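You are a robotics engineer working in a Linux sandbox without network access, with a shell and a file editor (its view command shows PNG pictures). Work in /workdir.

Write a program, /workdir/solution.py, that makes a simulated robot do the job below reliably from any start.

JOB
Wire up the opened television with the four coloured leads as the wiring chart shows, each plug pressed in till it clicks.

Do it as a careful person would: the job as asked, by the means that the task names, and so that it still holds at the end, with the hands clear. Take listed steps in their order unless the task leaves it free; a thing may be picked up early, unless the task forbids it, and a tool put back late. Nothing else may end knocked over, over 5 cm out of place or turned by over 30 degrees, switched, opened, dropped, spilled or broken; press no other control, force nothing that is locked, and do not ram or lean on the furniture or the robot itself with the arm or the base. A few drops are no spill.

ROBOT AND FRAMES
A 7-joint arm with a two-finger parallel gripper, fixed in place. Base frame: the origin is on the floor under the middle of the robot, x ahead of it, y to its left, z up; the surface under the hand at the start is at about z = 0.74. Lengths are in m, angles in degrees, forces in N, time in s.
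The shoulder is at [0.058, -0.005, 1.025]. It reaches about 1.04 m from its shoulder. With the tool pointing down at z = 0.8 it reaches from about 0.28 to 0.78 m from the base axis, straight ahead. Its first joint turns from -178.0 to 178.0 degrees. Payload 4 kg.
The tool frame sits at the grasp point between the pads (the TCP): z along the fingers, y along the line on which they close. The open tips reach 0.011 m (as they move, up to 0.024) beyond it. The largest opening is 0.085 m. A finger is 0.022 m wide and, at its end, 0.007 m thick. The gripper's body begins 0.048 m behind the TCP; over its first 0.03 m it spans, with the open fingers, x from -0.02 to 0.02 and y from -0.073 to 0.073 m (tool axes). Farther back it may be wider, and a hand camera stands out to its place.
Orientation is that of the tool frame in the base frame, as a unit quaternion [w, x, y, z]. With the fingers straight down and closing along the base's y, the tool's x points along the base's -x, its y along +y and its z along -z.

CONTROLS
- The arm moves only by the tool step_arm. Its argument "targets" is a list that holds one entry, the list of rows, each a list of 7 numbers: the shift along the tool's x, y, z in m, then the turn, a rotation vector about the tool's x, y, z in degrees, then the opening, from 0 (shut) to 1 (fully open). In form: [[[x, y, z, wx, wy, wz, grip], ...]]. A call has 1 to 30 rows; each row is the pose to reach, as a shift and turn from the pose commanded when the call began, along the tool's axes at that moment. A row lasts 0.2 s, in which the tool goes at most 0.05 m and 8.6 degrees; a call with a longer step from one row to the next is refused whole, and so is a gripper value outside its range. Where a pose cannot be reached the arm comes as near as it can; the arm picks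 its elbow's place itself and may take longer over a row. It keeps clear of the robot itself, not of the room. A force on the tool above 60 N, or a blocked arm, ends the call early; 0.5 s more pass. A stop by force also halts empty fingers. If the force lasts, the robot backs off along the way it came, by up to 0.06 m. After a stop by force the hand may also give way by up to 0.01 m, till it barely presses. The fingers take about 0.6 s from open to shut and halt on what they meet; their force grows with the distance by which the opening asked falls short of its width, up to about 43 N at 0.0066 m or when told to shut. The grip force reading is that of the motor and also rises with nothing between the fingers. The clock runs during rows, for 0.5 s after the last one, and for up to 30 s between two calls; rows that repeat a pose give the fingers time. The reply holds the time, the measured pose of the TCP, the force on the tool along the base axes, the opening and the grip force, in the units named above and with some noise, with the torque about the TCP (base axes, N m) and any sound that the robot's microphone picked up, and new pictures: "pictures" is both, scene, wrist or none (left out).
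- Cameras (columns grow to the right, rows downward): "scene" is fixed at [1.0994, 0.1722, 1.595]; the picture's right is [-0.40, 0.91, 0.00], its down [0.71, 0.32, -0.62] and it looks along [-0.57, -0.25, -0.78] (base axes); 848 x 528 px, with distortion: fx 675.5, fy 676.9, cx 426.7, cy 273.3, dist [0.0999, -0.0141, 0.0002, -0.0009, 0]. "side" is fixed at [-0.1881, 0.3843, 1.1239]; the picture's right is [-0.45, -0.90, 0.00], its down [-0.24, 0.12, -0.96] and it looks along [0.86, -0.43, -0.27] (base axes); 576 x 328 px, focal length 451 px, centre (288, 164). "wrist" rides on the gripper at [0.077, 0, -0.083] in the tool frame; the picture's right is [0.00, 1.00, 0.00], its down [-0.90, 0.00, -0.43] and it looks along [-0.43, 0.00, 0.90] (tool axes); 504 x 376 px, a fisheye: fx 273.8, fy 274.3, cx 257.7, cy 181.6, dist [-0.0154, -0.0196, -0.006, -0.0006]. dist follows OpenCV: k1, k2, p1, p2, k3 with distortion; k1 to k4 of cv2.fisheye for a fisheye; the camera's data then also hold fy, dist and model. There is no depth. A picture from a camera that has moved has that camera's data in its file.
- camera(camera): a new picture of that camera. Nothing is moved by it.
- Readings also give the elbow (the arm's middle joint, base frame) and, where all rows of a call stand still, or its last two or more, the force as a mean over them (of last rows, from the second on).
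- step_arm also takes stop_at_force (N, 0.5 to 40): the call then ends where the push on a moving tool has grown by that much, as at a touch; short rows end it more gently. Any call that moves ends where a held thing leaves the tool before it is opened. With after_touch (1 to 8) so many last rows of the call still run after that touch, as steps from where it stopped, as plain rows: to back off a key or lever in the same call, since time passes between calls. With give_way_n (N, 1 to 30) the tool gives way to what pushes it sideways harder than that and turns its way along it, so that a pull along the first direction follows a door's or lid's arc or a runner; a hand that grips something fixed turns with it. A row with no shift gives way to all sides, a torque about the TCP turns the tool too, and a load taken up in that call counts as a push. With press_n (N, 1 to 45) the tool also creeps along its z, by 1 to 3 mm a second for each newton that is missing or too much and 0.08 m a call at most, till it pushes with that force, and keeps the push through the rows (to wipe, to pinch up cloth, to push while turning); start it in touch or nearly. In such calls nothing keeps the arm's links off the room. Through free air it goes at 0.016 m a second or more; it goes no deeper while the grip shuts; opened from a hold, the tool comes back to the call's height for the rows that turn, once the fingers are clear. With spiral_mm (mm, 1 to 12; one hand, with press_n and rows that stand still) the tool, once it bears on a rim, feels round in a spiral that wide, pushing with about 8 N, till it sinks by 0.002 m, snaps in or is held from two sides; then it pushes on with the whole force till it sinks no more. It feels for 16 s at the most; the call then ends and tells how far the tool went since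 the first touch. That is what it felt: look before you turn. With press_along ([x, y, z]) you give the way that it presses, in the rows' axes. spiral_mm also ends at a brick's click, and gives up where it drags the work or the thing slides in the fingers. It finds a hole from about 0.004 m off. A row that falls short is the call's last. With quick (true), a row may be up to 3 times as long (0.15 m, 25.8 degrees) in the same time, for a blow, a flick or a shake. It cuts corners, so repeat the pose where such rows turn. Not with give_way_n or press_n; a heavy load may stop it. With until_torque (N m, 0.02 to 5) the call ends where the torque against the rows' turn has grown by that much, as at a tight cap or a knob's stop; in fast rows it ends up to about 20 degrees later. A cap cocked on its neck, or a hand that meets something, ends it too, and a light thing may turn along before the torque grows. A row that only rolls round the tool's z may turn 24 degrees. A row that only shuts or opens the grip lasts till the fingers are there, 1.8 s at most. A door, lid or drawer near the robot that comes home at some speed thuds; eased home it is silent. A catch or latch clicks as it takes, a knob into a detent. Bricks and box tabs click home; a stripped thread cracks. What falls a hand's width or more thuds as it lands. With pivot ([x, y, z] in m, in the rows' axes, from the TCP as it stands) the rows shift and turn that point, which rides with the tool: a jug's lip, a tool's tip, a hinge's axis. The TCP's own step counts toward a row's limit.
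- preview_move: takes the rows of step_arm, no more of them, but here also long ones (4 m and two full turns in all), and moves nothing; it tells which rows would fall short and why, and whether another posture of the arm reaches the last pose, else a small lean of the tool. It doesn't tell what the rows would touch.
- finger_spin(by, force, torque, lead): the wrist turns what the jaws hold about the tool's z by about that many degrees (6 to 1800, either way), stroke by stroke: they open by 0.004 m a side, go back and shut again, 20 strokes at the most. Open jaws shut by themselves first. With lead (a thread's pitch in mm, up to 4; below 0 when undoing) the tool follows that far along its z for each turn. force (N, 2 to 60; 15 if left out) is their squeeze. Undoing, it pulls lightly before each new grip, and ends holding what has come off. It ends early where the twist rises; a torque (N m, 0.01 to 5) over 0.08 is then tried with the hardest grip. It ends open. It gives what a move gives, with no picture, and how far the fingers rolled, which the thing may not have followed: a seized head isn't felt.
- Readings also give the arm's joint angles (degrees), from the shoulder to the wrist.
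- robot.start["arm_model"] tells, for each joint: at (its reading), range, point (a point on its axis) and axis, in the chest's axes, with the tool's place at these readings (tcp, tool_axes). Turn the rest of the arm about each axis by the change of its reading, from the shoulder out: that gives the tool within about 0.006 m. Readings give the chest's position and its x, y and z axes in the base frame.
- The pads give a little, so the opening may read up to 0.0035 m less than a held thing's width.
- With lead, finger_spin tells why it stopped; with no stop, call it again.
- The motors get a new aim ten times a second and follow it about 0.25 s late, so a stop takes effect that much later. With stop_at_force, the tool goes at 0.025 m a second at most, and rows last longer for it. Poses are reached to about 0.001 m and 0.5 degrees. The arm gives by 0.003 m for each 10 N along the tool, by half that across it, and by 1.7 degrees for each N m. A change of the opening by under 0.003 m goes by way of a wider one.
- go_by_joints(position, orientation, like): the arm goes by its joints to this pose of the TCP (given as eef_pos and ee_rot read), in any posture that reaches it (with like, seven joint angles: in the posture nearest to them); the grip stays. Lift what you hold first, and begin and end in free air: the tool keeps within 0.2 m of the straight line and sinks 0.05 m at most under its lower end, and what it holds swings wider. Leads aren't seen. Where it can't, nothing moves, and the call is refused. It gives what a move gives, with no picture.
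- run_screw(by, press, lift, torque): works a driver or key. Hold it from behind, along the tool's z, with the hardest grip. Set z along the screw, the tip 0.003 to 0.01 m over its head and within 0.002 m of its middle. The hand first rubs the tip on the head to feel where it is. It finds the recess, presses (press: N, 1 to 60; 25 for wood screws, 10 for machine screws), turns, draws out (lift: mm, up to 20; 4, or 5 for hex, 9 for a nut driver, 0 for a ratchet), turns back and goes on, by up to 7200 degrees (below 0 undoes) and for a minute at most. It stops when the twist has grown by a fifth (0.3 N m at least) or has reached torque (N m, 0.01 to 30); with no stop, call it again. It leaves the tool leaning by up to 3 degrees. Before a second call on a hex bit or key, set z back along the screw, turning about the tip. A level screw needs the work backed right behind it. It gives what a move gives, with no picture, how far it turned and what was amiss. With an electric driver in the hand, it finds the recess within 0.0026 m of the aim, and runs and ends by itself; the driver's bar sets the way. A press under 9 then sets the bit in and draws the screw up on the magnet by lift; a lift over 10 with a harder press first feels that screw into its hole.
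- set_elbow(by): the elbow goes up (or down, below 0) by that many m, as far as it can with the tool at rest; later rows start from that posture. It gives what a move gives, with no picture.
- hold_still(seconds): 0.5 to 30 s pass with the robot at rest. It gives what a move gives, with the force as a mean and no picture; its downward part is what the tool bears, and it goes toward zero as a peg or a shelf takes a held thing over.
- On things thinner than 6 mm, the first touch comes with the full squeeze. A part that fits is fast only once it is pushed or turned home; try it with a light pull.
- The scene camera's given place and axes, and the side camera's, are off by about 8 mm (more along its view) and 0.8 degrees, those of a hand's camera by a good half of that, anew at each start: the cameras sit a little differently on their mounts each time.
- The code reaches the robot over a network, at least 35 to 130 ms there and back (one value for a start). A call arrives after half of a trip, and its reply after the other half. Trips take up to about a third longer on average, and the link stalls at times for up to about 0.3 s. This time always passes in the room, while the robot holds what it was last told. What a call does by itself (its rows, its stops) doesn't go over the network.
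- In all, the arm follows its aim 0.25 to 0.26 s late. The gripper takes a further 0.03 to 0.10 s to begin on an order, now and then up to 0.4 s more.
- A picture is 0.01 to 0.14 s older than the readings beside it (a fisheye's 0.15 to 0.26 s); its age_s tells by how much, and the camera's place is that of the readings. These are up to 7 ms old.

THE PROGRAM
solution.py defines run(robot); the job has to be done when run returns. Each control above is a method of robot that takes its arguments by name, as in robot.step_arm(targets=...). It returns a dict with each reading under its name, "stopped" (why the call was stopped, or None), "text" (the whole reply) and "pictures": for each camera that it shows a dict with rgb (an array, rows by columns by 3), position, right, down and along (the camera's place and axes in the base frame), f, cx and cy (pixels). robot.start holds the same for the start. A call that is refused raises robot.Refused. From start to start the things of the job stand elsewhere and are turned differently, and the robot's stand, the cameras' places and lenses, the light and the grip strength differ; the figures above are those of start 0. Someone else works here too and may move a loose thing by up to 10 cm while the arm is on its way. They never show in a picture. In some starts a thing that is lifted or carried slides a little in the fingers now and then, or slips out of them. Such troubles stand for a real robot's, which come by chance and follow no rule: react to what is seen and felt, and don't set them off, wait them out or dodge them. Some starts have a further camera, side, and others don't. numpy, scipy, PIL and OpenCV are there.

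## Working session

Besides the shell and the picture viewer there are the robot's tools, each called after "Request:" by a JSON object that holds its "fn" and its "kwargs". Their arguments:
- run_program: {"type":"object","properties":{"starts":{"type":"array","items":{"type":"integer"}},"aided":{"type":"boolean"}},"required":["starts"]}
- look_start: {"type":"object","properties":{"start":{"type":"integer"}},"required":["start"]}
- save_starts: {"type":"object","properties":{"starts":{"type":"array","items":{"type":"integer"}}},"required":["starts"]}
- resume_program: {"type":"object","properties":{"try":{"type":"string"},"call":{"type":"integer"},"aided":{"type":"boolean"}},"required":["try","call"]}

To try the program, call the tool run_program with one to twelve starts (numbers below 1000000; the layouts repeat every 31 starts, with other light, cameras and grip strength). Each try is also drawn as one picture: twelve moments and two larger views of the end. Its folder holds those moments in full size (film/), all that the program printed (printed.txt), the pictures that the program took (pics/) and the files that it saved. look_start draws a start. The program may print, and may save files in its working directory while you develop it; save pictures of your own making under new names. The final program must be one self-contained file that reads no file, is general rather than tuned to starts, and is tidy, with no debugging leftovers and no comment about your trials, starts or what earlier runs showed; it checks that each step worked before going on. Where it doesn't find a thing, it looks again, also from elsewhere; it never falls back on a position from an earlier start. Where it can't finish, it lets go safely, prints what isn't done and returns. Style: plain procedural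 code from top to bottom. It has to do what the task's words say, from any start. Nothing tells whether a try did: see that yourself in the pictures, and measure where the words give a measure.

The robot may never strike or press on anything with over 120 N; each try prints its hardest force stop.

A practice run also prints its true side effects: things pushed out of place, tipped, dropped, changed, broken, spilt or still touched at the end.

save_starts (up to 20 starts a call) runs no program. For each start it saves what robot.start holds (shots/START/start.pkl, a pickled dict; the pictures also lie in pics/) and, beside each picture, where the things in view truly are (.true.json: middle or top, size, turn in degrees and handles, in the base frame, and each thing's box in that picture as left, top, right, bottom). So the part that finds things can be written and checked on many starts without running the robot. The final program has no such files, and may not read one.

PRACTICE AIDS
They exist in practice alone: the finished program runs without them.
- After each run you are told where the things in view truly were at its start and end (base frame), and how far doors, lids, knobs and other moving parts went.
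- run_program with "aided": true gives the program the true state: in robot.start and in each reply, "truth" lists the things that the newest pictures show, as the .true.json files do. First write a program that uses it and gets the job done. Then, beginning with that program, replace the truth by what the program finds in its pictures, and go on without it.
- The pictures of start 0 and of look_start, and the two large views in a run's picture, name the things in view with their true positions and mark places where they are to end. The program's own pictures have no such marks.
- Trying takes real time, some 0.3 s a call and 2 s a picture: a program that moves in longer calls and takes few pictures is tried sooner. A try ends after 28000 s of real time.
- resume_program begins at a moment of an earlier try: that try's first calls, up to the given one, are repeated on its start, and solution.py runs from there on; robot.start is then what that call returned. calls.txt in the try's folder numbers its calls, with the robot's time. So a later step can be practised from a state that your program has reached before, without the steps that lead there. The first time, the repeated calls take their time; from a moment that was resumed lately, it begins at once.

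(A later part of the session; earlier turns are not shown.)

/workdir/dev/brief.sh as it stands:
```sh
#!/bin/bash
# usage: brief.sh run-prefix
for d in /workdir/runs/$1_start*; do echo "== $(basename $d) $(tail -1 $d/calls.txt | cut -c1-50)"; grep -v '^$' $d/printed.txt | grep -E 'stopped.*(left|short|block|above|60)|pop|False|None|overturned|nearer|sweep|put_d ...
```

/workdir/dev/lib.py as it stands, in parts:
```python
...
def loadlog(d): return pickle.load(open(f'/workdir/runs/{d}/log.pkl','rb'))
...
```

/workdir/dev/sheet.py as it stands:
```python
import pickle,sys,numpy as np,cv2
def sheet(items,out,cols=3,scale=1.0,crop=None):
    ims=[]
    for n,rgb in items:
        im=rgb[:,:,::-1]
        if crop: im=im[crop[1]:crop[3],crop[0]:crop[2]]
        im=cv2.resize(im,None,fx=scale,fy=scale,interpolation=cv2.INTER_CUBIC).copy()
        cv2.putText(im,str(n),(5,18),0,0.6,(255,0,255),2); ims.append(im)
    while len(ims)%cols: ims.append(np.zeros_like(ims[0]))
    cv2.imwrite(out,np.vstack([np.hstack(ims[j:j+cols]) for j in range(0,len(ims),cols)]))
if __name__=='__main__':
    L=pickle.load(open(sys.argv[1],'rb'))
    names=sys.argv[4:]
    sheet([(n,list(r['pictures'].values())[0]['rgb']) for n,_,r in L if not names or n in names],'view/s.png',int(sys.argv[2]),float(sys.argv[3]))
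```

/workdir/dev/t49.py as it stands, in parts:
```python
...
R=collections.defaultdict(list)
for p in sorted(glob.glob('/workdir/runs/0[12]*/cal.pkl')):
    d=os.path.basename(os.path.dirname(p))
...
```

```bash
cd /workdir; bash dev/brief.sh 024; for d in runs/024_*; do echo $d $(grep -c snap $d/printed.txt) $(grep -v '^$' $d/printed.txt | tail -1); done; sed -i 's#runs/0\[12\]\*#runs/024*#' dev/t49.py; python3 dev/t49.py; python3 - <<'EOF'
exec(open('/workdir/dev/lib.py').read())
import os
for p in sorted(glob.glob('/workdir/runs/024*/cal.pkl')):
    d=os.path.basename(os.path.dirname(p)); L=loadlog(d)
    print(d,max(np.linalg.norm(r['wrist_force']) for n,k,r in L if 'wrist_force' in r).round(1), {(r.get('stopped') or '')[15:60].lstrip(': 0123456789') for n,k,r in L})
EOF
```

```text
== 024_start222 181 423.9 s step_arm
== 024_start225 173 408.0 s step_arm
== 024_start226 177 412.1 s step_arm
== 024_start229 162 392.2 s step_arm
== 024_start231 165 391.7 s step_arm
== 024_start233 178 418.4 s step_arm
== 024_start238 163 386.6 s step_arm
== 024_start245 181 438.3 s step_arm
runs/024_start222 8 All four leads are plugged in as the chart shows.
runs/024_start225 8 All four leads are plugged in as the chart shows.
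runs/024_start226 8 All four leads are plugged in as the chart shows.
runs/024_start229 8 All four leads are plugged in as the chart shows.
runs/024_start231 8 All four leads are plugged in as the chart shows.
runs/024_start233 8 All four leads are plugged in as the chart shows.
runs/024_start238 8 All four leads are plugged in as the chart shows.
runs/024_start245 8 All four leads are plugged in as the chart shows.
pressed 024_start222 12V OUT (87, 3, 0.785, [0.772, 0.798]) -> (181, 0, 0.785, [0.772, 0.797])
pressed 024_start222 AUDIO (105, 5, 0.785, [0.772, 0.798]) -> (181, 0, 0.784, [0.772, 0.797])
pressed 024_start225 SPEAKER (124, 3, 0.785, [0.772, 0.798]) -> (173, 0, 0.784, [0.772, 0.797])
pressed 024_start229 12V OUT (76, 3, 0.785, [0.772, 0.798]) -> (162, 0, 0.784, [0.772, 0.797])
pressed 024_start229 PANEL (41, 3, 0.785, [0.772, 0.798]) -> (162, 0, 0.784, [0.772, 0.797])
pressed 024_start231 PANEL (45, 3, 0.785, [0.772, 0.798]) -> (165, 0, 0.785, [0.772, 0.797])
pressed 024_start238 LED (136, 5, 0.785, [0.772, 0.798]) -> (163, 1, 0.785, [0.772, 0.797])
pressed 024_start238 12V IN (65, 4, 0.785, [0.772, 0.798]) -> (163, 0, 0.784, [0.772, 0.797])
pressed 024_start238 VIDEO (26, 4, 0.785, [0.772, 0.798]) -> (163, 0, 0.784, [0.772, 0.797])
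pressed 024_start238 PANEL (45, 3, 0.785, [0.772, 0.798]) -> (163, 0, 0.784, [0.772, 0.797])
True 64 [60  3  1] Counter({np.float64(0.784): 44, np.float64(0.785): 20})
024_start222 18.0 {'', 'the force on the tool changed by as much '}
024_start225 19.1 {'', 'it sank and bears again, or is held from t', 'the force on the tool changed by as much '}
024_start226 20.2 {'', 'the force on the tool changed by as much '}
024_start229 17.3 {'', 'the force on the tool changed by as much '}
024_start231 18.7 {'', 'the force on the tool changed by as much '}
024_start233 19.5 {'', 'it sank and bears again, or is held from t', 'the force on the tool changed by as much '}
024_start238 19.5 {'', 'the force on the tool changed by as much '}
024_start245 19.2 {'', 'it sank and bears again, or is held from t', 'the force on the tool changed by as much '}
```

```bash
cd /workdir; cp -r src src_bak_3; cat src/*.py > solution.py; python3 - <<'EOF'
import ast,collections
src=open('/workdir/solution.py').read(); T=ast.parse(src)
loads=collections.Counter(n.id for n in ast.walk(T) if isinstance(n,ast.Name) and isinstance(n.ctx,ast.Load))
for n in T.body:
    names=[n.name] if isinstance(n,ast.FunctionDef) else [t.id for t in n.targets] if isinstance(n,ast.Assign) else [a.asname or a.name for a in n.names] if isinstance(n,(ast.Import,ast.ImportFrom)) else []
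    for x in names:
        if not loads[x]: print('unused global',x)
    if isinstance(n,ast.FunctionDef):
        l={m.id for m in ast.walk(n) if isinstance(m,ast.Name) and isinstance(m.ctx,ast.Load)}
        s={m.id for m in ast.walk(n) if isinstance(m,ast.Name) and isinstance(m.ctx,ast.Store)}|{a.arg for a in n.args.args}
        if s-l-{'_'}: print(n.name,'unused',s-l-{'_'})
print(len(src.splitlines()),max(map(len,src.splitlines())))
EOF
grep -n -i -E 'truth|open\(|pickle|print\(|trial|start [0-9]|debug|TODO' solution.py
```

```text
unused global run
1159 120
427:    trials = random.uniform(-1, 1, (count, 6)) * spread
430:        places = place + trials[:, :3] @ turn.T
431:        turns = turn @ Rotation.from_euler("xyz", trials[:, 3:], degrees=True).as_matrix()
435:        nearby = trials[best].repeat(20, 0) + random.normal(size=(240, 6)) * reach * narrowing
436:        trials = np.clip(np.vstack([trials[best], nearby]), -spread, spread)
1147:        print("Not done: the television or its chart could not be made out; nothing is wired.")
1153:        print(f"Stopping, as a move was refused: {refusal}")
1159:    print("Not done: " + ", ".join(missing) + "." if missing else "All four leads are plugged in as the chart shows.")
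```

```bash
cd /workdir; sed -i 's/\btrials\b/guesses/g' src/e_plug.py; cat src/*.py > solution.py; python3 -c "import solution"; awk 'length>120' solution.py; md5sum solution.py; python3 -c "print([(n,n%31) for n in (1000,1013,1026,1039,1052,1065,1078,1091,1104,1117,1130,1143)])"
```

```text
6c3c0b508f954c5f173b41bc77ddf4e5  solution.py
[(1000, 8), (1013, 21), (1026, 3), (1039, 16), (1052, 29), (1065, 11), (1078, 24), (1091, 6), (1104, 19), (1117, 1), (1130, 14), (1143, 27)]
```

Request:
{"fn": "run_program", "kwargs": {"starts": [1000,1013,1026,1039,1052,1065,1078,1091,1104,1117,1130,1143]}}

```text
start 1000: the program ran to its end; ended at 407 s after 169 calls; force stops 0; side effects: none; picture: runs/025_start1000/film.png
truly, at the start (base frame, m): orange lead middle [0.488, 0.64, 0.747]; orange plug middle [0.557, 0.607, 0.758], turned -135.0 degrees; orange plug middle [0.521, 0.57, 0.758], turned -135.0 degrees; red lead middle [0.4, 0.552, 0.747]; red plug middle [0.469, 0.519, 0.758], turned -135.0 degrees; red plug middle [0.432, 0.482, 0.758], turned -135.0 degrees; blue lead middle [0.311, 0.463, 0.747]; blue plug middle [0.381, 0.43, 0.758], turned -135.0 degrees; blue plug middle [0.344, 0.394, 0.758], turned -135.0 degrees; yellow lead middle [0.223, 0.374, 0.747]; yellow plug middle [0.292, 0.342, 0.758], turned -135.0 degrees; yellow plug middle [0.256, 0.305, 0.758], turned -135.0 degrees; wiring chart middle [0.765, 0.173, 0.873], turned -135.0 degrees; opened television middle [0.555, 0.325, 0.762], turned -136.0 degrees
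truly, at the end (base frame, m): orange lead middle [0.623, 0.515, 0.768]; orange plug middle [0.703, 0.439, 0.785], turned -138.0 degrees; orange plug middle [0.588, 0.473, 0.785], turned -136.0 degrees; red lead middle [0.447, 0.435, 0.767]; red plug middle [0.533, 0.422, 0.785], turned -136.0 degrees; red plug middle [0.461, 0.353, 0.784], turned -137.0 degrees; blue lead middle [0.499, 0.35, 0.774]; blue plug middle [0.59, 0.303, 0.785], turned -138.0 degrees; blue plug middle [0.495, 0.288, 0.784], turned -137.0 degrees; yellow lead middle [0.364, 0.272, 0.77]; yellow plug middle [0.406, 0.301, 0.784], turned -136.0 degrees; yellow plug middle [0.437, 0.185, 0.784], turned -136.0 degrees; opened television middle [0.555, 0.325, 0.762], turned -136.0 degrees; wiring chart middle [0.765, 0.173, 0.873], turned -135.0 degrees
All four leads are plugged in as the chart shows.

start 1013: the program ran to its end; ended at 418 s after 172 calls; force stops 0; side effects: none; picture: runs/025_start1013/film.png
truly, at the start (base frame, m): orange lead middle [0.747, 0.107, 0.747]; orange plug middle [0.774, 0.035, 0.758], turned 180.0 degrees; orange plug middle [0.722, 0.035, 0.758], turned -180.0 degrees; red lead middle [0.623, 0.107, 0.747]; red plug middle [0.649, 0.035, 0.758], turned 180.0 degrees; red plug middle [0.597, 0.035, 0.758], turned -180.0 degrees; blue lead middle [0.498, 0.107, 0.747]; blue plug middle [0.524, 0.035, 0.758], turned 180.0 degrees; blue plug middle [0.472, 0.035, 0.758], turned -180.0 degrees; yellow lead middle [0.372, 0.107, 0.747]; yellow plug middle [0.399, 0.035, 0.758], turned 180.0 degrees; yellow plug middle [0.347, 0.035, 0.758], turned -180.0 degrees; opened television middle [0.568, -0.177, 0.762], turned -179.0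 degrees; wiring chart middle [0.658, -0.444, 0.873], turned -178.0 degrees
truly, at the end (base frame, m): orange lead middle [0.746, -0.083, 0.768]; orange plug middle [0.753, -0.195, 0.785], turned -180.0 degrees; orange plug middle [0.692, -0.09, 0.785], turned 180.0 degrees; red lead middle [0.562, -0.023, 0.768]; red plug middle [0.617, -0.092, 0.785], turned -180.0 degrees; red plug middle [0.517, -0.093, 0.784], turned -180.0 degrees; blue lead middle [0.542, -0.121, 0.774]; blue plug middle [0.579, -0.217, 0.785], turned 179.0 degrees; blue plug middle [0.498, -0.163, 0.784], turned -179.0 degrees; yellow lead middle [0.392, -0.086, 0.77]; yellow plug middle [0.442, -0.094, 0.784], turned -179.0 degrees; yellow plug middle [0.386, -0.2, 0.784], turned -179.0 degrees; opened television middle [0.568, -0.177, 0.762], turned -179.0 degrees; wiring chart middle [0.658, -0.444, 0.873], turned -178.0 degrees
All four leads are plugged in as the chart shows.

start 1026: the program ran to its end; ended at 405 s after 174 calls; force stops 0; side effects: none; picture: runs/025_start1026/film.png
truly, at the start (base frame, m): orange lead middle [0.747, 0.107, 0.747]; orange plug middle [0.774, 0.035, 0.758], turned 180.0 degrees; orange plug middle [0.721, 0.035, 0.758], turned -180.0 degrees; red lead middle [0.623, 0.107, 0.747]; red plug middle [0.649, 0.035, 0.758], turned 180.0 degrees; red plug middle [0.596, 0.035, 0.758], turned -180.0 degrees; blue lead middle [0.498, 0.107, 0.747]; blue plug middle [0.524, 0.035, 0.758], turned 180.0 degrees; blue plug middle [0.471, 0.035, 0.758], turned -180.0 degrees; yellow lead middle [0.372, 0.107, 0.747]; yellow plug middle [0.399, 0.035, 0.758], turned 180.0 degrees; yellow plug middle [0.346, 0.035, 0.758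], turned -180.0 degrees
truly, at the end (base frame, m): orange lead middle [0.773, -0.037, 0.768]; orange plug middle [0.782, -0.147, 0.785], turned -178.0 degrees; orange plug middle [0.718, -0.044, 0.785], turned -178.0 degrees; red lead middle [0.59, 0.021, 0.766]; red plug middle [0.643, -0.047, 0.784], turned -178.0 degrees; red plug middle [0.543, -0.05, 0.784], turned -179.0 degrees; blue lead middle [0.571, -0.077, 0.774]; blue plug middle [0.607, -0.173, 0.784], turned -179.0 degrees; blue plug middle [0.525, -0.121, 0.784], turned -179.0 degrees; yellow lead middle [0.416, -0.047, 0.771]; yellow plug middle [0.468, -0.053, 0.784], turned -178.0 degrees; yellow plug middle [0.415, -0.16, 0.784], turned -177.0 degrees; opened television middle [0.596, -0.134, 0.762], turned -178.0 degrees; wiring chart middle [0.566, -0.416, 0.873], turned 174.0 degrees
All four leads are plugged in as the chart shows.

start 1039: the program ran to its end; ended at 504 s after 219 calls; force stops 0; side effects: none; picture: runs/025_start1039/film.png
truly, at the start (base frame, m): orange lead middle [0.747, 0.057, 0.747]; orange plug middle [0.774, -0.015, 0.758], turned 180.0 degrees; orange plug middle [0.721, -0.015, 0.758], turned -180.0 degrees; red lead middle [0.623, 0.057, 0.747]; red plug middle [0.649, -0.015, 0.758], turned 180.0 degrees; red plug middle [0.596, -0.015, 0.758], turned -180.0 degrees; blue lead middle [0.498, 0.057, 0.747]; blue plug middle [0.524, -0.015, 0.758], turned 180.0 degrees; blue plug middle [0.471, -0.015, 0.758], turned -180.0 degrees; yellow lead middle [0.372, 0.057, 0.747]; yellow plug middle [0.399, -0.015, 0.758], turned 180.0 degrees; yellow plug middle [0.346, -0.015, 0.758], turned -180.0 degrees; opened television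 middle [0.598, -0.186, 0.762], turned 178.0 degrees; wiring chart middle [0.585, -0.479, 0.873], turned 175.0 degrees
truly, at the end (base frame, m): orange lead middle [0.781, -0.101, 0.768]; orange plug middle [0.782, -0.212, 0.785], turned 178.0 degrees; orange plug middle [0.726, -0.105, 0.784], turned 178.0 degrees; red lead middle [0.602, -0.031, 0.767]; red plug middle [0.651, -0.102, 0.785], turned 179.0 degrees; red plug middle [0.551, -0.099, 0.784], turned 178.0 degrees; blue lead middle [0.577, -0.128, 0.774]; blue plug middle [0.607, -0.226, 0.785], turned 177.0 degrees; blue plug middle [0.529, -0.168, 0.785], turned 178.0 degrees; yellow lead middle [0.423, -0.088, 0.77]; yellow plug middle [0.476, -0.097, 0.784], turned 179.0 degrees; yellow plug middle [0.415, -0.2, 0.784], turned 180.0 degrees; opened television middle [0.598, -0.186, 0.762], turned 178.0 degrees; wiring chart middle [0.585, -0.479, 0.873], turned 175.0 degrees
All four leads are plugged in as the chart shows.

start 1052: the program ran to its end; ended at 419 s after 175 calls; force stops 0; side effects: none; picture: runs/025_start1052/film.png
truly, at the start (base frame, m): orange lead middle [0.747, 0.107, 0.747]; orange plug middle [0.774, 0.035, 0.758], turned 180.0 degrees; orange plug middle [0.722, 0.035, 0.758], turned -180.0 degrees; red lead middle [0.623, 0.107, 0.747]; red plug middle [0.649, 0.035, 0.758], turned 180.0 degrees; red plug middle [0.597, 0.035, 0.758], turned -180.0 degrees; blue lead middle [0.498, 0.107, 0.747]; blue plug middle [0.524, 0.035, 0.758], turned 180.0 degrees; blue plug middle [0.472, 0.035, 0.758], turned -180.0 degrees; yellow lead middle [0.372, 0.107, 0.747]; yellow plug middle [0.399, 0.035, 0.758], turned 180.0 degrees; yellow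 plug middle [0.347, 0.035, 0.758], turned -180.0 degrees; opened television middle [0.559, -0.144, 0.762], turned 174.0 degrees; wiring chart middle [0.554, -0.435, 0.873], turned -174.0 degrees
truly, at the end (base frame, m): orange lead middle [0.748, -0.072, 0.768]; orange plug middle [0.742, -0.183, 0.785], turned 174.0 degrees; orange plug middle [0.693, -0.072, 0.785], turned 174.0 degrees; red lead middle [0.574, 0.01, 0.767]; red plug middle [0.618, -0.065, 0.785], turned 175.0 degrees; red plug middle [0.519, -0.054, 0.784], turned 173.0 degrees; blue lead middle [0.542, -0.085, 0.774]; blue plug middle [0.566, -0.185, 0.784], turned 174.0 degrees; blue plug middle [0.492, -0.122, 0.784], turned 175.0 degrees; yellow lead middle [0.393, -0.034, 0.77]; yellow plug middle [0.444, -0.047, 0.784], turned 175.0 degrees; yellow plug middle [0.377, -0.146, 0.784], turned 175.0 degrees; opened television middle [0.56, -0.144, 0.762], turned 174.0 degrees; wiring chart middle [0.554, -0.435, 0.873], turned -174.0 degrees
All four leads are plugged in as the chart shows.

start 1065: the program ran to its end; ended at 399 s after 174 calls; force stops 0; side effects: none; picture: runs/025_start1065/film.png
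truly, at the start (base frame, m): orange lead middle [0.558, 0.569, 0.747]; orange plug middle [0.628, 0.536, 0.758], turned -135.0 degrees; orange plug middle [0.591, 0.5, 0.758], turned -135.0 degrees; red lead middle [0.47, 0.481, 0.747]; red plug middle [0.54, 0.448, 0.758], turned -135.0 degrees; red plug middle [0.503, 0.411, 0.758], turned -135.0 degrees; blue lead middle [0.382, 0.392, 0.747]; blue plug middle [0.451, 0.36, 0.758], turned -135.0 degrees; blue plug middle [0.415, 0.323, 0.758], turned -135.0 degrees; yellow lead middle [0.293, 0.304, 0.747]; yellow plug middle [0.363, 0.271, 0.758], turned -135.0 degrees; yellow plug middle [0.326, 0.234, 0.758], turned -135.0 degrees; opened television middle [0.58, 0.231, 0.762], turned -127.0 degrees
truly, at the end (base frame, m): orange lead middle [0.616, 0.429, 0.768]; orange plug middle [0.708, 0.366, 0.785], turned -127.0 degrees; orange plug middle [0.588, 0.382, 0.785], turned -128.0 degrees; red lead middle [0.455, 0.322, 0.767]; red plug middle [0.543, 0.322, 0.784], turned -129.0 degrees; red plug middle [0.482, 0.242, 0.784], turned -127.0 degrees; blue lead middle [0.521, 0.246, 0.774]; blue plug middle [0.618, 0.215, 0.785], turned -128.0 degrees; blue plug middle [0.526, 0.184, 0.784], turned -127.0 degrees; yellow lead middle [0.4, 0.146, 0.771]; yellow plug middle [0.437, 0.182, 0.784], turned -126.0 degrees; yellow plug middle [0.486, 0.073, 0.784], turned -126.0 degrees; opened television middle [0.58, 0.231, 0.762], turned -127.0 degrees; wiring chart middle [0.827, 0.029, 0.873], turned -138.0 degrees
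All four leads are plugged in as the chart shows.

start 1078: the program ran to its end; ended at 413 s after 176 calls; force stops 0; side effects: none; picture: runs/025_start1078/film.png
truly, at the start (base frame, m): orange lead middle [0.747, 0.157, 0.747]; orange plug middle [0.774, 0.085, 0.758], turned 180.0 degrees; orange plug middle [0.722, 0.085, 0.758], turned -180.0 degrees; red lead middle [0.623, 0.157, 0.747]; red plug middle [0.649, 0.085, 0.758], turned 180.0 degrees; red plug middle [0.597, 0.085, 0.758], turned -180.0 degrees; blue lead middle [0.498, 0.157, 0.747]; blue plug middle [0.524, 0.085, 0.758], turned 180.0 degrees; blue plug middle [0.472, 0.085, 0.758], turned -180.0 degrees; yellow lead middle [0.372, 0.157, 0.747]; yellow plug middle [0.399, 0.085, 0.758], turned 180.0 degrees; yellow plug middle [0.347, 0.085, 0.758], turned -180.0 degrees; opened television middle [0.518, -0.111, 0.762], turned -178.0 degrees
truly, at the end (base frame, m): orange lead middle [0.695, -0.015, 0.768]; orange plug middle [0.704, -0.126, 0.785], turned -178.0 degrees; orange plug middle [0.64, -0.022, 0.784], turned -178.0 degrees; red lead middle [0.508, 0.043, 0.767]; red plug middle [0.565, -0.025, 0.784], turned -179.0 degrees; red plug middle [0.465, -0.028, 0.784], turned -178.0 degrees; blue lead middle [0.492, -0.055, 0.774]; blue plug middle [0.529, -0.151, 0.785], turned -180.0 degrees; blue plug middle [0.448, -0.098, 0.784], turned -178.0 degrees; yellow lead middle [0.339, -0.024, 0.77]; yellow plug middle [0.39, -0.03, 0.784], turned -178.0 degrees; yellow plug middle [0.336, -0.137, 0.784], turned -178.0 degrees; opened television middle [0.518, -0.111, 0.762], turned -178.0 degrees; wiring chart middle [0.599, -0.415, 0.873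], turned 180.0 degrees
All four leads are plugged in as the chart shows.

start 1091: the program ran to its end; ended at 395 s after 164 calls; force stops 0; side effects: none; picture: runs/025_start1091/film.png
truly, at the start (base frame, m): orange lead middle [0.523, 0.604, 0.747]; orange plug middle [0.593, 0.572, 0.758], turned -135.0 degrees; orange plug middle [0.556, 0.535, 0.758], turned -135.0 degrees; red lead middle [0.435, 0.516, 0.747]; red plug middle [0.504, 0.483, 0.758], turned -135.0 degrees; red plug middle [0.468, 0.447, 0.758], turned -135.0 degrees; blue lead middle [0.347, 0.428, 0.747]; blue plug middle [0.416, 0.395, 0.758], turned -135.0 degrees; blue plug middle [0.379, 0.358, 0.758], turned -135.0 degrees; yellow lead middle [0.258, 0.339, 0.747]; yellow plug middle [0.328, 0.307, 0.758], turned -135.0 degrees; yellow plug middle [0.291, 0.27, 0.758], turned -135.0 degrees; opened television middle [0.54, 0.251, 0.762], turned -140.0 degrees; wiring chart middle [0.809, 0.087, 0.873], turned -133.0 degrees
truly, at the end (base frame, m): orange lead middle [0.619, 0.435, 0.768]; orange plug middle [0.695, 0.353, 0.785], turned -141.0 degrees; orange plug middle [0.582, 0.396, 0.785], turned -141.0 degrees; red lead middle [0.439, 0.367, 0.767]; red plug middle [0.524, 0.348, 0.784], turned -142.0 degrees; red plug middle [0.447, 0.284, 0.785], turned -140.0 degrees; blue lead middle [0.486, 0.279, 0.774]; blue plug middle [0.574, 0.226, 0.785], turned -141.0 degrees; blue plug middle [0.477, 0.217, 0.784], turned -140.0 degrees; yellow lead middle [0.345, 0.208, 0.771]; yellow plug middle [0.39, 0.236, 0.784], turned -140.0 degrees; yellow plug middle [0.413, 0.119, 0.784], turned -141.0 degrees; opened television middle [0.54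, 0.251, 0.762], turned -140.0 degrees; wiring chart middle [0.809, 0.087, 0.873], turned -133.0 degrees
All four leads are plugged in as the chart shows.

start 1104: the program ran to its end; ended at 405 s after 181 calls; force stops 0; side effects: none; picture: runs/025_start1104/film.png
truly, at the start (base frame, m): orange lead middle [0.747, 0.157, 0.747]; orange plug middle [0.774, 0.085, 0.758], turned 180.0 degrees; orange plug middle [0.722, 0.085, 0.758], turned -180.0 degrees; red lead middle [0.623, 0.157, 0.747]; red plug middle [0.649, 0.085, 0.758], turned 180.0 degrees; red plug middle [0.597, 0.085, 0.758], turned -180.0 degrees; blue lead middle [0.498, 0.157, 0.747]; blue plug middle [0.524, 0.085, 0.758], turned 180.0 degrees; blue plug middle [0.472, 0.085, 0.758], turned -180.0 degrees; yellow lead middle [0.372, 0.157, 0.747]; yellow plug middle [0.399, 0.085, 0.758], turned 180.0 degrees; yellow plug middle [0.347, 0.085, 0.758], turned -180.0 degrees; opened television middle [0.506, -0.089, 0.762], turned -179.0 degrees
truly, at the end (base frame, m): orange lead middle [0.685, 0.006, 0.768]; orange plug middle [0.692, -0.105, 0.785], turned -179.0 degrees; orange plug middle [0.629, -0.001, 0.784], turned -179.0 degrees; red lead middle [0.5, 0.065, 0.767]; red plug middle [0.554, -0.003, 0.784], turned -180.0 degrees; red plug middle [0.454, -0.005, 0.784], turned -179.0 degrees; blue lead middle [0.482, -0.033, 0.774]; blue plug middle [0.517, -0.129, 0.784], turned -180.0 degrees; blue plug middle [0.436, -0.076, 0.784], turned -179.0 degrees; yellow lead middle [0.327, -0.001, 0.771]; yellow plug middle [0.379, -0.007, 0.784], turned -179.0 degrees; yellow plug middle [0.325, -0.113, 0.784], turned -178.0 degrees; opened television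 middle [0.506, -0.089, 0.762], turned -179.0 degrees
All four leads are plugged in as the chart shows.

start 1117: the program ran to its end; ended at 409 s after 171 calls; force stops 0; side effects: none; picture: runs/025_start1117/film.png
truly, at the start (base frame, m): orange lead middle [0.747, 0.107, 0.747]; orange plug middle [0.774, 0.035, 0.758], turned 180.0 degrees; orange plug middle [0.722, 0.035, 0.758], turned -180.0 degrees; red lead middle [0.623, 0.107, 0.747]; red plug middle [0.649, 0.035, 0.758], turned 180.0 degrees; red plug middle [0.597, 0.035, 0.758], turned -180.0 degrees; blue lead middle [0.498, 0.107, 0.747]; blue plug middle [0.524, 0.035, 0.758], turned 180.0 degrees; blue plug middle [0.472, 0.035, 0.758], turned -180.0 degrees; yellow lead middle [0.372, 0.107, 0.747]; yellow plug middle [0.399, 0.035, 0.758], turned 180.0 degrees; yellow plug middle [0.347, 0.035, 0.758], turned -180.0 degrees; opened television middle [0.536, -0.148, 0.762], turned -175.0 degrees; wiring chart middle [0.659, -0.467, 0.873], turned -179.0 degrees
truly, at the end (base frame, m): orange lead middle [0.707, -0.042, 0.768]; orange plug middle [0.722, -0.152, 0.784], turned -176.0 degrees; orange plug middle [0.653, -0.052, 0.784], turned -175.0 degrees; red lead middle [0.519, 0.005, 0.767]; red plug middle [0.579, -0.059, 0.785], turned -175.0 degrees; red plug middle [0.479, -0.068, 0.784], turned -175.0 degrees; blue lead middle [0.507, -0.094, 0.774]; blue plug middle [0.55, -0.187, 0.784], turned -176.0 degrees; blue plug middle [0.465, -0.14, 0.784], turned -175.0 degrees; yellow lead middle [0.352, -0.072, 0.771]; yellow plug middle [0.404, -0.075, 0.784], turned -174.0 degrees; yellow plug middle [0.357, -0.185, 0.784], turned -174.0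 degrees; opened television middle [0.536, -0.148, 0.762], turned -175.0 degrees; wiring chart middle [0.659, -0.467, 0.873], turned -179.0 degrees
All four leads are plugged in as the chart shows.

start 1130: the program ran to its end; ended at 481 s after 195 calls; force stops 0; side effects: none; picture: runs/025_start1130/film.png
truly, at the start (base frame, m): orange lead middle [0.594, 0.534, 0.747]; orange plug middle [0.664, 0.501, 0.758], turned -135.0 degrees; orange plug middle [0.627, 0.464, 0.758], turned -135.0 degrees; red lead middle [0.506, 0.446, 0.747]; red plug middle [0.575, 0.413, 0.758], turned -135.0 degrees; red plug middle [0.538, 0.376, 0.758], turned -135.0 degrees; blue lead middle [0.417, 0.357, 0.747]; blue plug middle [0.487, 0.324, 0.758], turned -135.0 degrees; blue plug middle [0.45, 0.288, 0.758], turned -135.0 degrees; yellow lead middle [0.329, 0.268, 0.747]; yellow plug middle [0.398, 0.236, 0.758], turned -135.0 degrees; yellow plug middle [0.362, 0.199, 0.758], turned -135.0 degrees; opened television middle [0.648, 0.2, 0.762], turned -134.0 degrees
truly, at the end (base frame, m): orange lead middle [0.708, 0.391, 0.768]; orange plug middle [0.792, 0.318, 0.785], turned -133.0 degrees; orange plug middle [0.675, 0.348, 0.785], turned -134.0 degrees; red lead middle [0.535, 0.303, 0.767]; red plug middle [0.623, 0.294, 0.785], turned -134.0 degrees; red plug middle [0.553, 0.222, 0.785], turned -134.0 degrees; blue lead middle [0.591, 0.221, 0.774]; blue plug middle [0.685, 0.178, 0.785], turned -135.0 degrees; blue plug middle [0.59, 0.159, 0.784], turned -134.0 degrees; yellow lead middle [0.46, 0.137, 0.77]; yellow plug middle [0.501, 0.168, 0.784], turned -133.0 degrees; yellow plug middle [0.538, 0.054, 0.784],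 turned -133.0 degrees; opened television middle [0.649, 0.199, 0.762], turned -134.0 degrees; wiring chart middle [0.874, 0.042, 0.873], turned -130.0 degrees
All four leads are plugged in as the chart shows.

start 1143: the program ran to its end; ended at 406 s after 180 calls; force stops 0; side effects: none; picture: runs/025_start1143/film.png
truly, at the start (base frame, m): orange lead middle [0.523, 0.604, 0.747]; orange plug middle [0.593, 0.572, 0.758], turned -135.0 degrees; orange plug middle [0.556, 0.535, 0.758], turned -135.0 degrees; red lead middle [0.435, 0.516, 0.747]; red plug middle [0.505, 0.483, 0.758], turned -135.0 degrees; red plug middle [0.468, 0.447, 0.758], turned -135.0 degrees; blue lead middle [0.347, 0.428, 0.747]; blue plug middle [0.416, 0.395, 0.758], turned -135.0 degrees; blue plug middle [0.379, 0.358, 0.758], turned -135.0 degrees; yellow lead middle [0.258, 0.339, 0.747]; yellow plug middle [0.328, 0.307, 0.758], turned -135.0 degrees; yellow plug middle [0.291, 0.27, 0.758], turned -135.0 degrees; opened television middle [0.535, 0.253, 0.762], turned -137.0 degrees
truly, at the end (base frame, m): orange lead middle [0.602, 0.443, 0.768]; orange plug middle [0.683, 0.366, 0.785], turned -138.0 degrees; orange plug middle [0.568, 0.402, 0.785], turned -137.0 degrees; red lead middle [0.426, 0.363, 0.767]; red plug middle [0.513, 0.35, 0.785], turned -137.0 degrees; red plug middle [0.44, 0.281, 0.784], turned -137.0 degrees; blue lead middle [0.479, 0.279, 0.774]; blue plug middle [0.57, 0.231, 0.784], turned -138.0 degrees; blue plug middle [0.474, 0.216, 0.784], turned -137.0 degrees; yellow lead middle [0.343, 0.199, 0.771]; yellow plug middle [0.386, 0.229, 0.784], turned -137.0 degrees; yellow plug middle [0.416,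 0.114, 0.784], turned -136.0 degrees; opened television middle [0.535, 0.253, 0.762], turned -137.0 degrees; wiring chart middle [0.775, 0.112, 0.873], turned -134.0 degrees
All four leads are plugged in as the chart shows.
```

```bash
cd /workdir; head -5 runs/025_start1039/calls.txt; ls runs/025_start1039; for d in runs/025_*; do echo "$d $(ls $d/pics/*wrist.png | wc -l) pics; $(cat $d/printed.txt | grep -v '^$')"; done; ls runs/025_start1039/pics | grep png | tr '\n' ' '; cat runs/025_start1039/pics/030_wrist.json 2>/dev/null | head -30; ls runs/025_start1039/film
```

```text
1 0.8 s step_arm
2 0.9 s camera
3 1.0 s camera
4 16.4 s go_by_joints
5 19.0 s step_arm
calls.txt
film
film.png
pics
printed.txt
solution.py
runs/025_start1000 54 pics; All four leads are plugged in as the chart shows.
runs/025_start1013 54 pics; All four leads are plugged in as the chart shows.
runs/025_start1026 54 pics; All four leads are plugged in as the chart shows.
runs/025_start1039 82 pics; All four leads are plugged in as the chart shows.
runs/025_start1052 54 pics; All four leads are plugged in as the chart shows.
runs/025_start1065 54 pics; All four leads are plugged in as the chart shows.
runs/025_start1078 54 pics; All four leads are plugged in as the chart shows.
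runs/025_start1091 54 pics; All four leads are plugged in as the chart shows.
runs/025_start1104 54 pics; All four leads are plugged in as the chart shows.
runs/025_start1117 54 pics; All four leads are plugged in as the chart shows.
runs/025_start1130 67 pics; All four leads are plugged in as the chart shows.
runs/025_start1143 54 pics; All four leads are plugged in as the chart shows.
000_scene.png 000_side.png 000_wrist.png 002_scene.png 003_side.png 006_wrist.png 007_wrist.png 009_wrist.png 011_wrist.png 013_wrist.png 015_wrist.png 016_wrist.png 017_wrist.png 019_wrist.png 021_wrist.png 022_wrist.png 024_wrist.png 030_wrist.png 046_wrist.png 048_wrist.png 049_wrist.png 051_wrist.png 058_wrist.png 071_wrist.png 072_wrist.png 074_wrist.png 075_wrist.png 082_wrist.png 083_wrist.png 086_wrist.png 088_wrist.png 089_wrist.png 090_wrist.png 091_wrist.png 093_wrist.png 094_wrist.png 095_wrist.png 097_wrist.png 098_wrist.png 099_wrist.png 100_wrist.png 107_wrist.png 108_wrist.png 112_wrist.png 113_wrist.png 114_wrist.png 115_wrist.png 116_wrist.png 118_wrist.png 119_wrist.png 120_wrist.png 121_wrist.png 123_wrist.png 124_wrist.png 125_wrist.png 131_wrist.png 144_wrist.png 145_wrist.png 146_wrist.png 148_wrist.png 153_wrist.png 166_wrist.png 167_wrist.png 169_wrist.png 170_wrist.png 176_wrist.png 187_wrist.png 188_wrist.png 189_wrist.png 190_wrist.png 195_wrist.png 210_wrist.png 211_wrist.png 212_wrist.png 213_wrist.png 219_wrist.png 230_wrist.png 231_wrist.png 232_wrist.png 233_wrist.png 238_wrist.png 251_wrist.png 252_wrist.png 254_wrist.png 255_wrist.png 256_wrist.png {"position": [0.5252, -0.2226, 0.9273], "right": [-0.9997, 0.0259, -0.0034], "down": [0.022, 0.9023, 0.4307], "along": [0.0142, 0.4304, -0.9025], "f": 273.8, "cx": 257.7, "cy": 181.6, "fy": 274.3, "dist": [-0.0154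, -0.0196, -0.006, -0.0006], "model": "fisheye", "age_s": 0.176}00_0s.png
01_28s.png
02_45s.png
03_98s.png
04_125s.png
05_149s.png
06_191s.png
07_224s.png
08_279s.png
09_351s.png
10_417s.png
11_504s.png
```

View /workdir/runs/025_start1039/film.png

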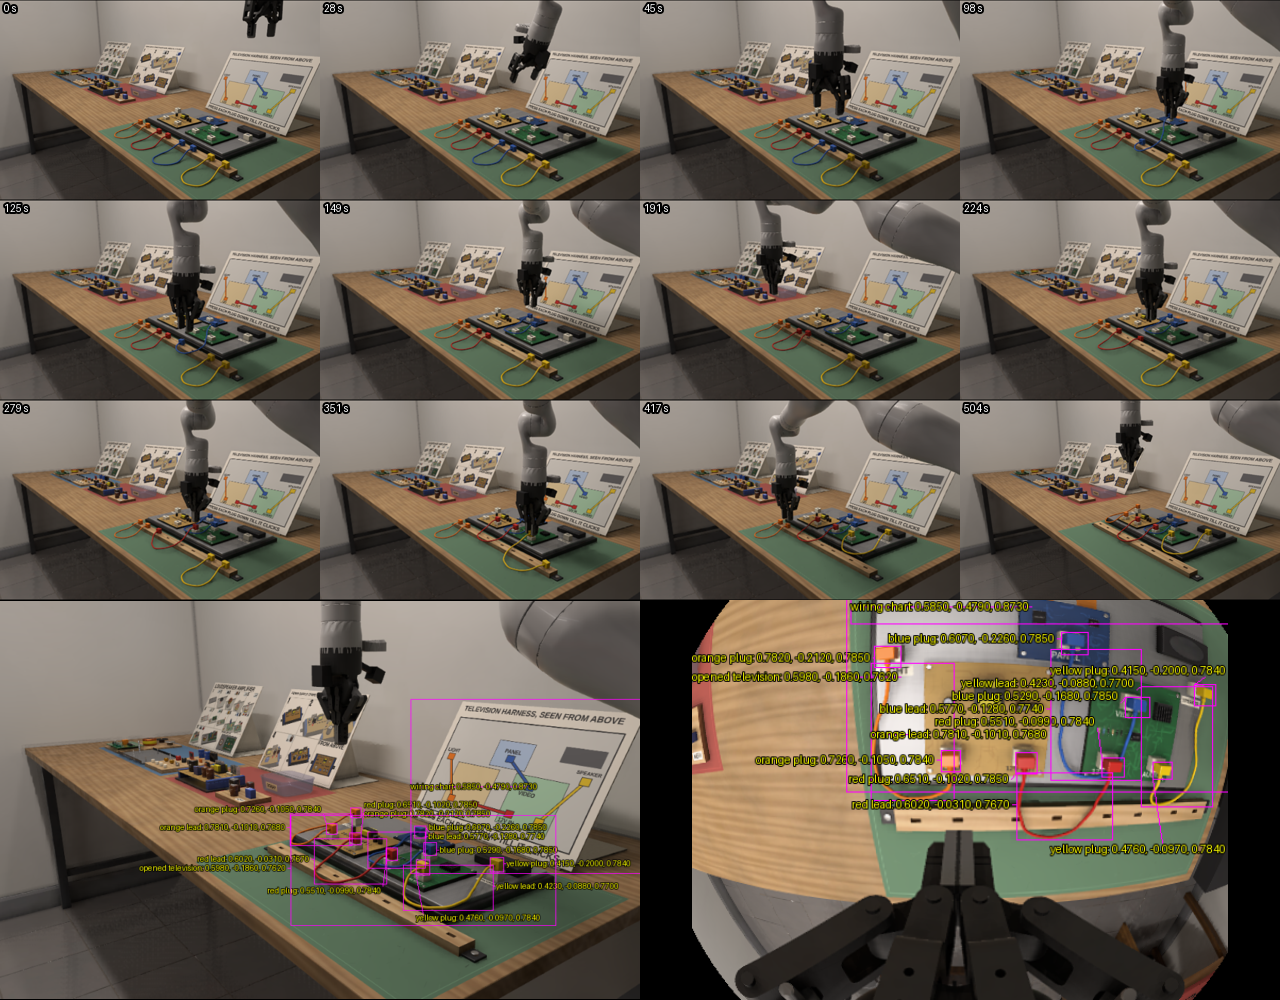

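```bash
cd /workdir; ls runs/025_start1130/pics | grep wrist.png | cut -c1-3 | tr '\n' ' '; cat > dev/m3.py <<'EOF'
import sys,cv2,numpy as np
d=sys.argv[1]; ims=[]
for n in sys.argv[2:]:
    im=cv2.imread(f'/workdir/runs/{d}/pics/{n}_wrist.png'); cv2.putText(im,n,(5,25),0,0.8,(255,255,255),2); ims.append(im)
while len(ims)%4: ims.append(ims[0]*0)
cv2.imwrite('/workdir/view/a.png',np.vstack([np.hstack(ims[i:i+4]) for i in range(0,len(ims),4)]))
EOF
python3 dev/m3.py 025_start1039 071 072 075 082 083 086 098 100 107 108 112 125
```

```text
000 005 007 008 010 012 014 015 016 018 020 021 023 029 044 046 047 049 055 068 069 070 072 078 090 091 092 093 100 113 114 115 116 121 133 135 136 137 142 156 157 159 160 165 175 177 178 179 184 195 197 198 199 200 201 203 204 205 206 207 208 214 227 228 229 230 231 
```

View /workdir/view/a.png

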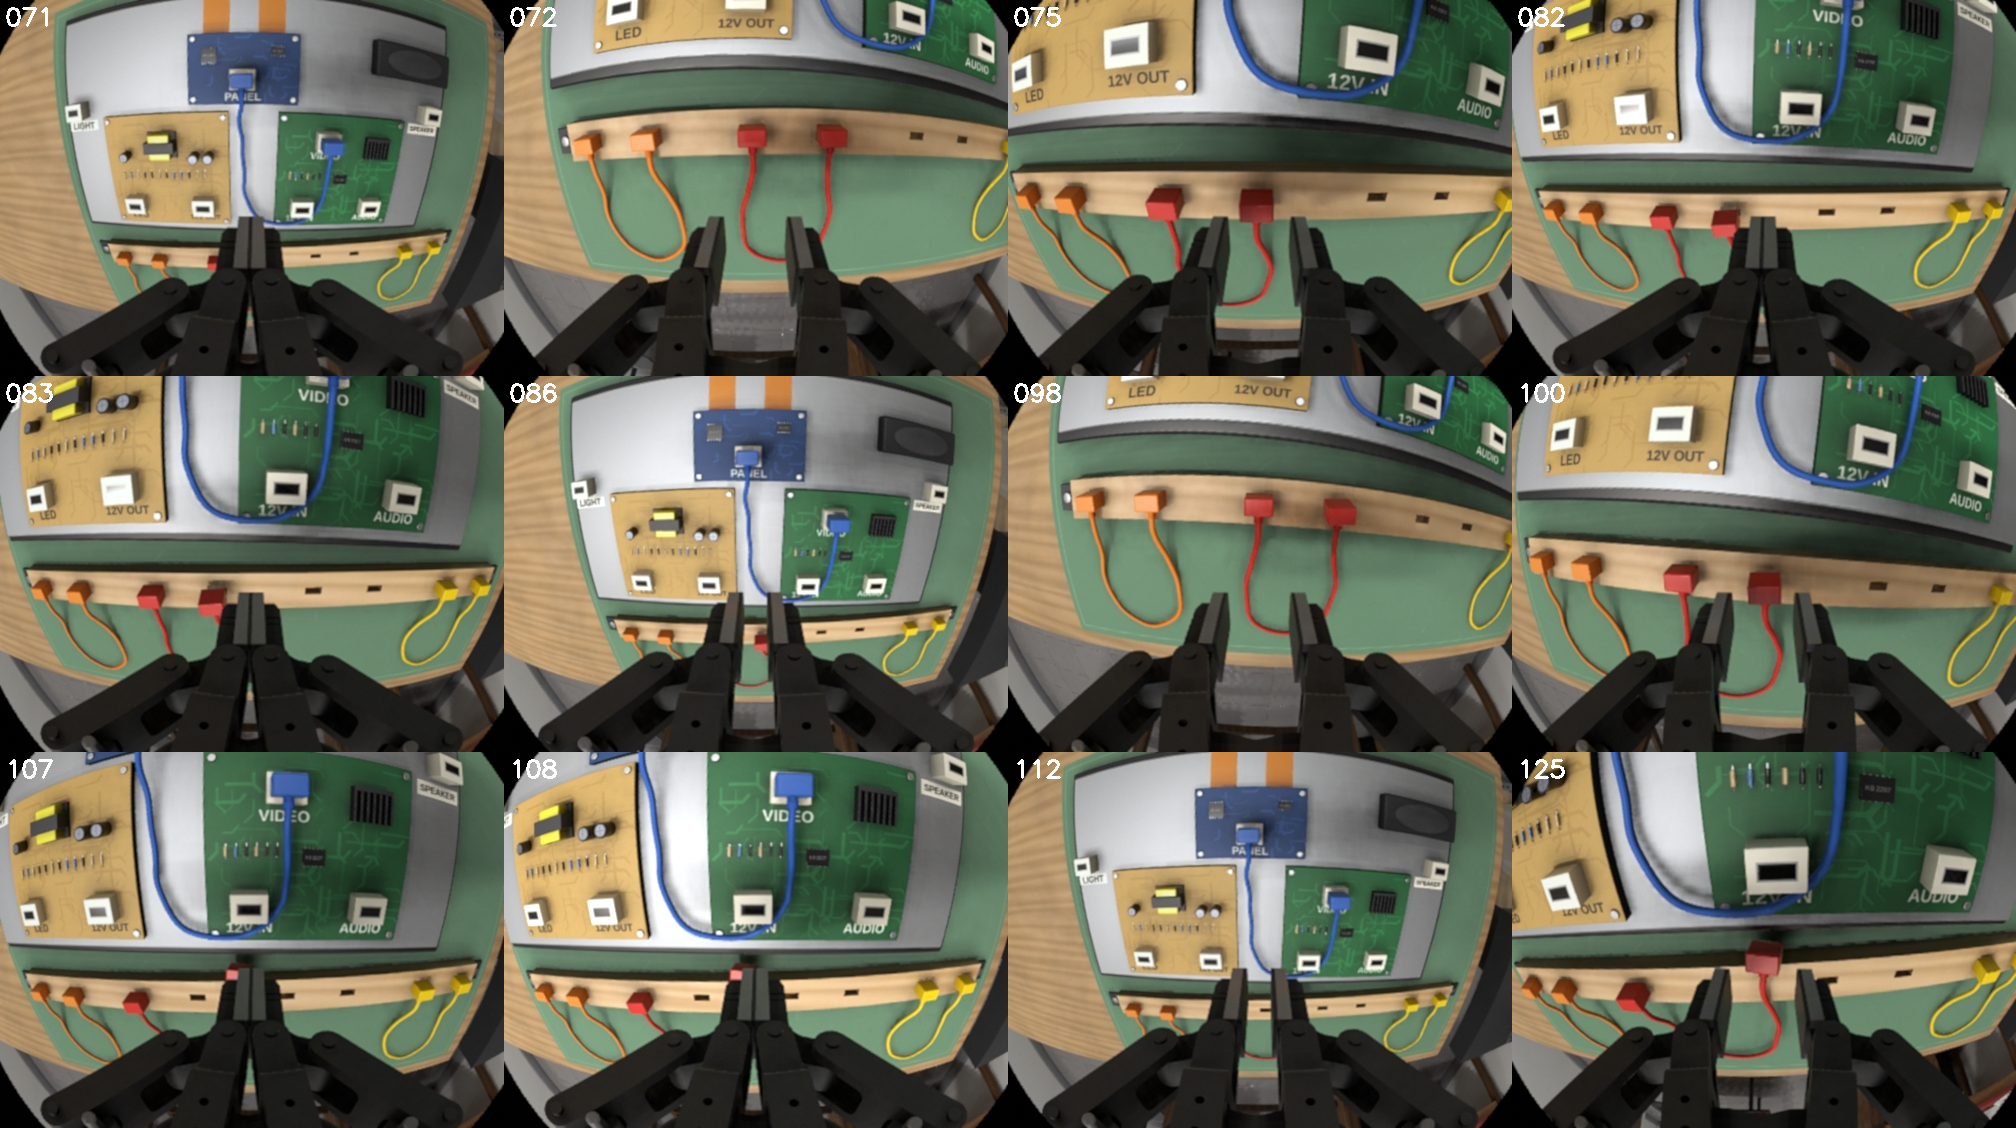

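```bash
cd /workdir; python3 dev/m3.py 025_start1130 175 179 184 195 197 198 199 206 207 208 214 227
```

```text
(no output)
```

View /workdir/view/a.png

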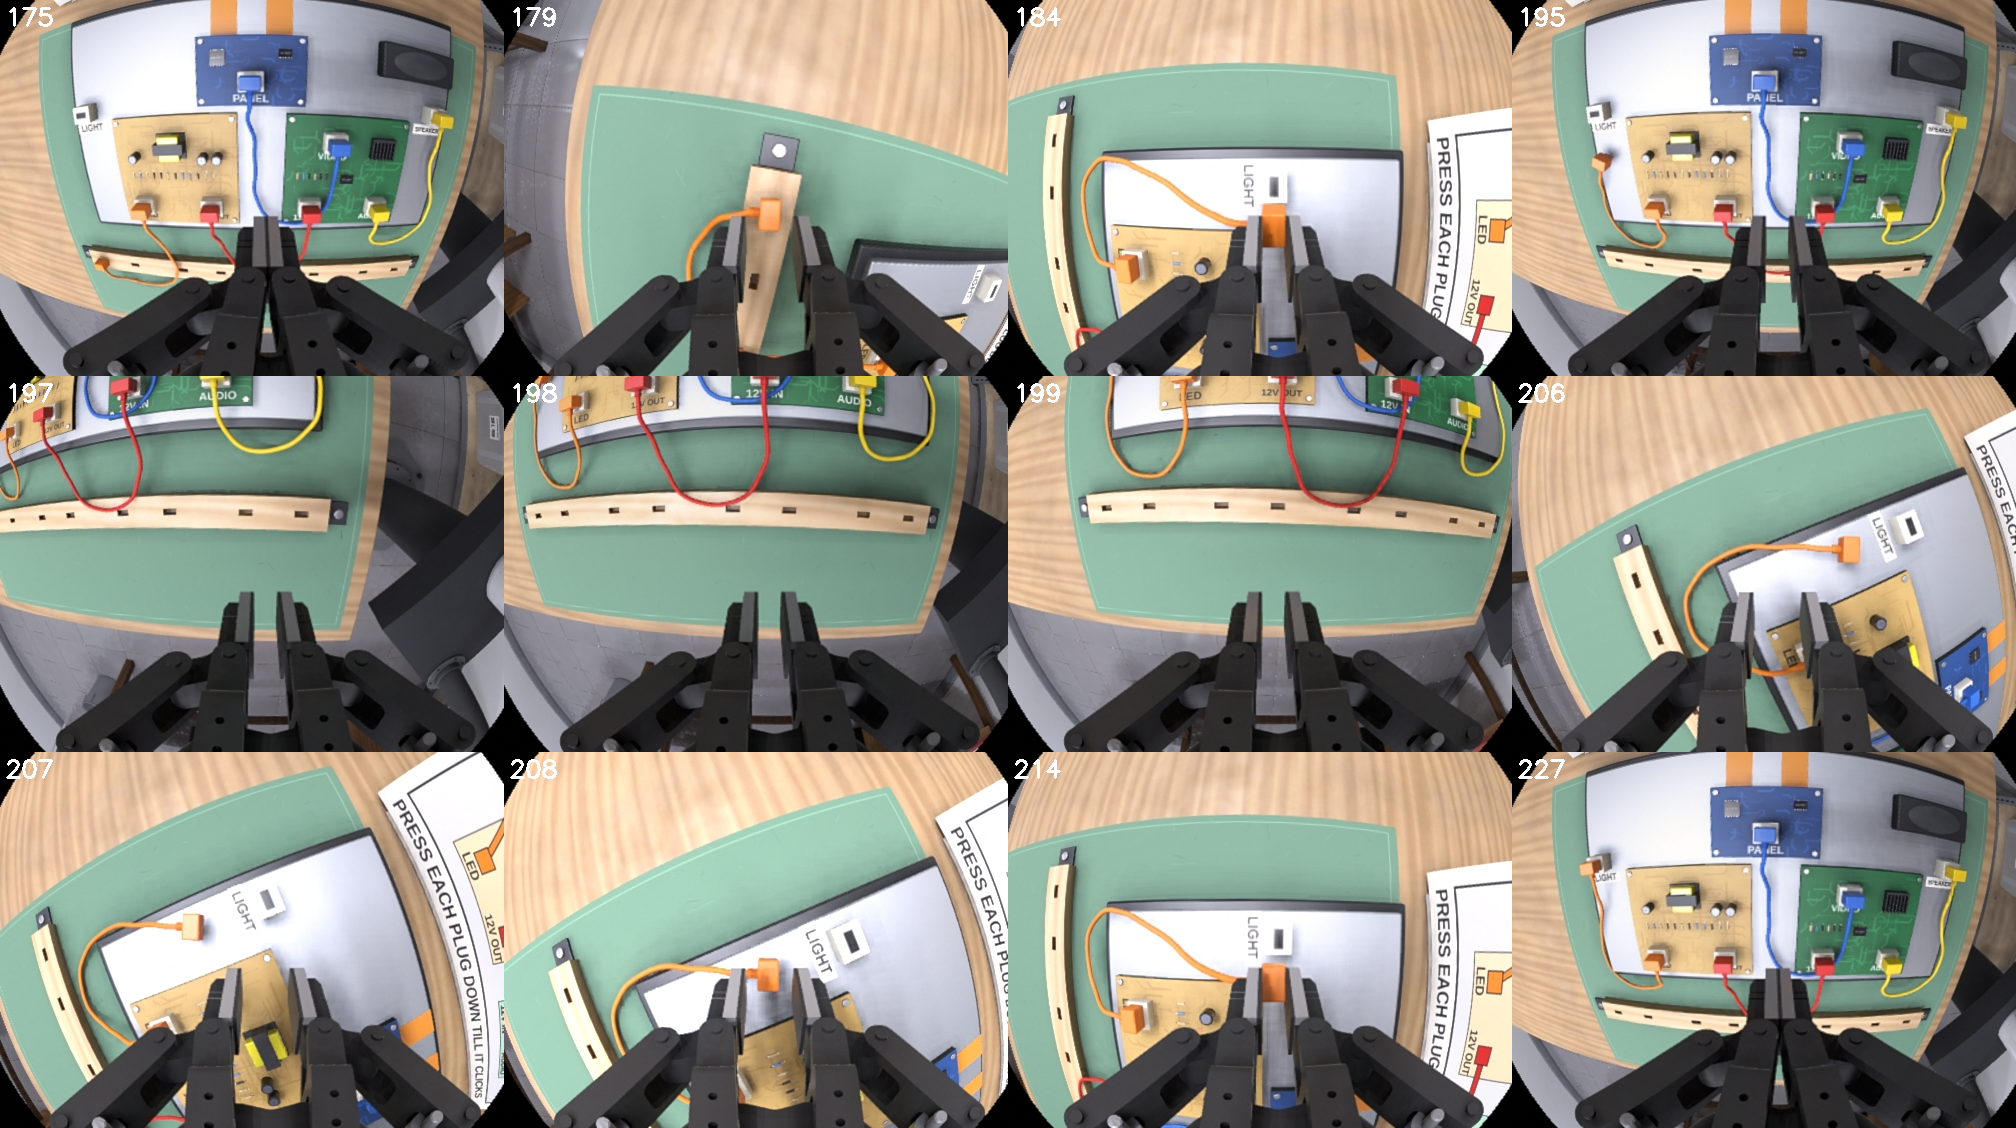

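```bash
cd /workdir; sed -n '150,166p' runs/025_start1130/calls.txt; ls runs/025_start1130/film; python3 - <<'EOF'
import json
for n in (175,177,178,179,184,195): print(n,json.load(open(f'/workdir/runs/025_start1130/pics/{n}_wrist.json'))['position'])
EOF
```

```text
150 352.8 s step_arm
151 354.0 s step_arm
152 358.6 s step_arm
153 360.7 s step_arm
154 361.9 s step_arm
155 363.3 s step_arm
156 366.7 s step_arm
157 367.5 s step_arm
158 371.3 s step_arm
159 372.1 s step_arm
160 373.3 s step_arm
161 375.9 s step_arm
162 379.9 s step_arm
163 384.9 s step_arm
164 386.7 s step_arm
165 388.5 s step_arm
166 390.1 s step_arm
00_0s.png
01_24s.png
02_68s.png
03_95s.png
04_120s.png
05_142s.png
06_179s.png
07_217s.png
08_270s.png
09_337s.png
10_400s.png
11_481s.png
175 [0.6896, 0.162, 1.0127]
177 [0.6221, 0.5318, 0.9578]
178 [0.6952, 0.4637, 0.9578]
179 [0.6887, 0.5392, 0.9166]
184 [0.7921, 0.3237, 0.9558]
195 [0.6908, 0.1609, 1.0129]
```

```bash
cd /workdir; cp solution.py final_v1.py; cat src/*.py dev/wrap.py > solution.py
```

```text
(no output)
```

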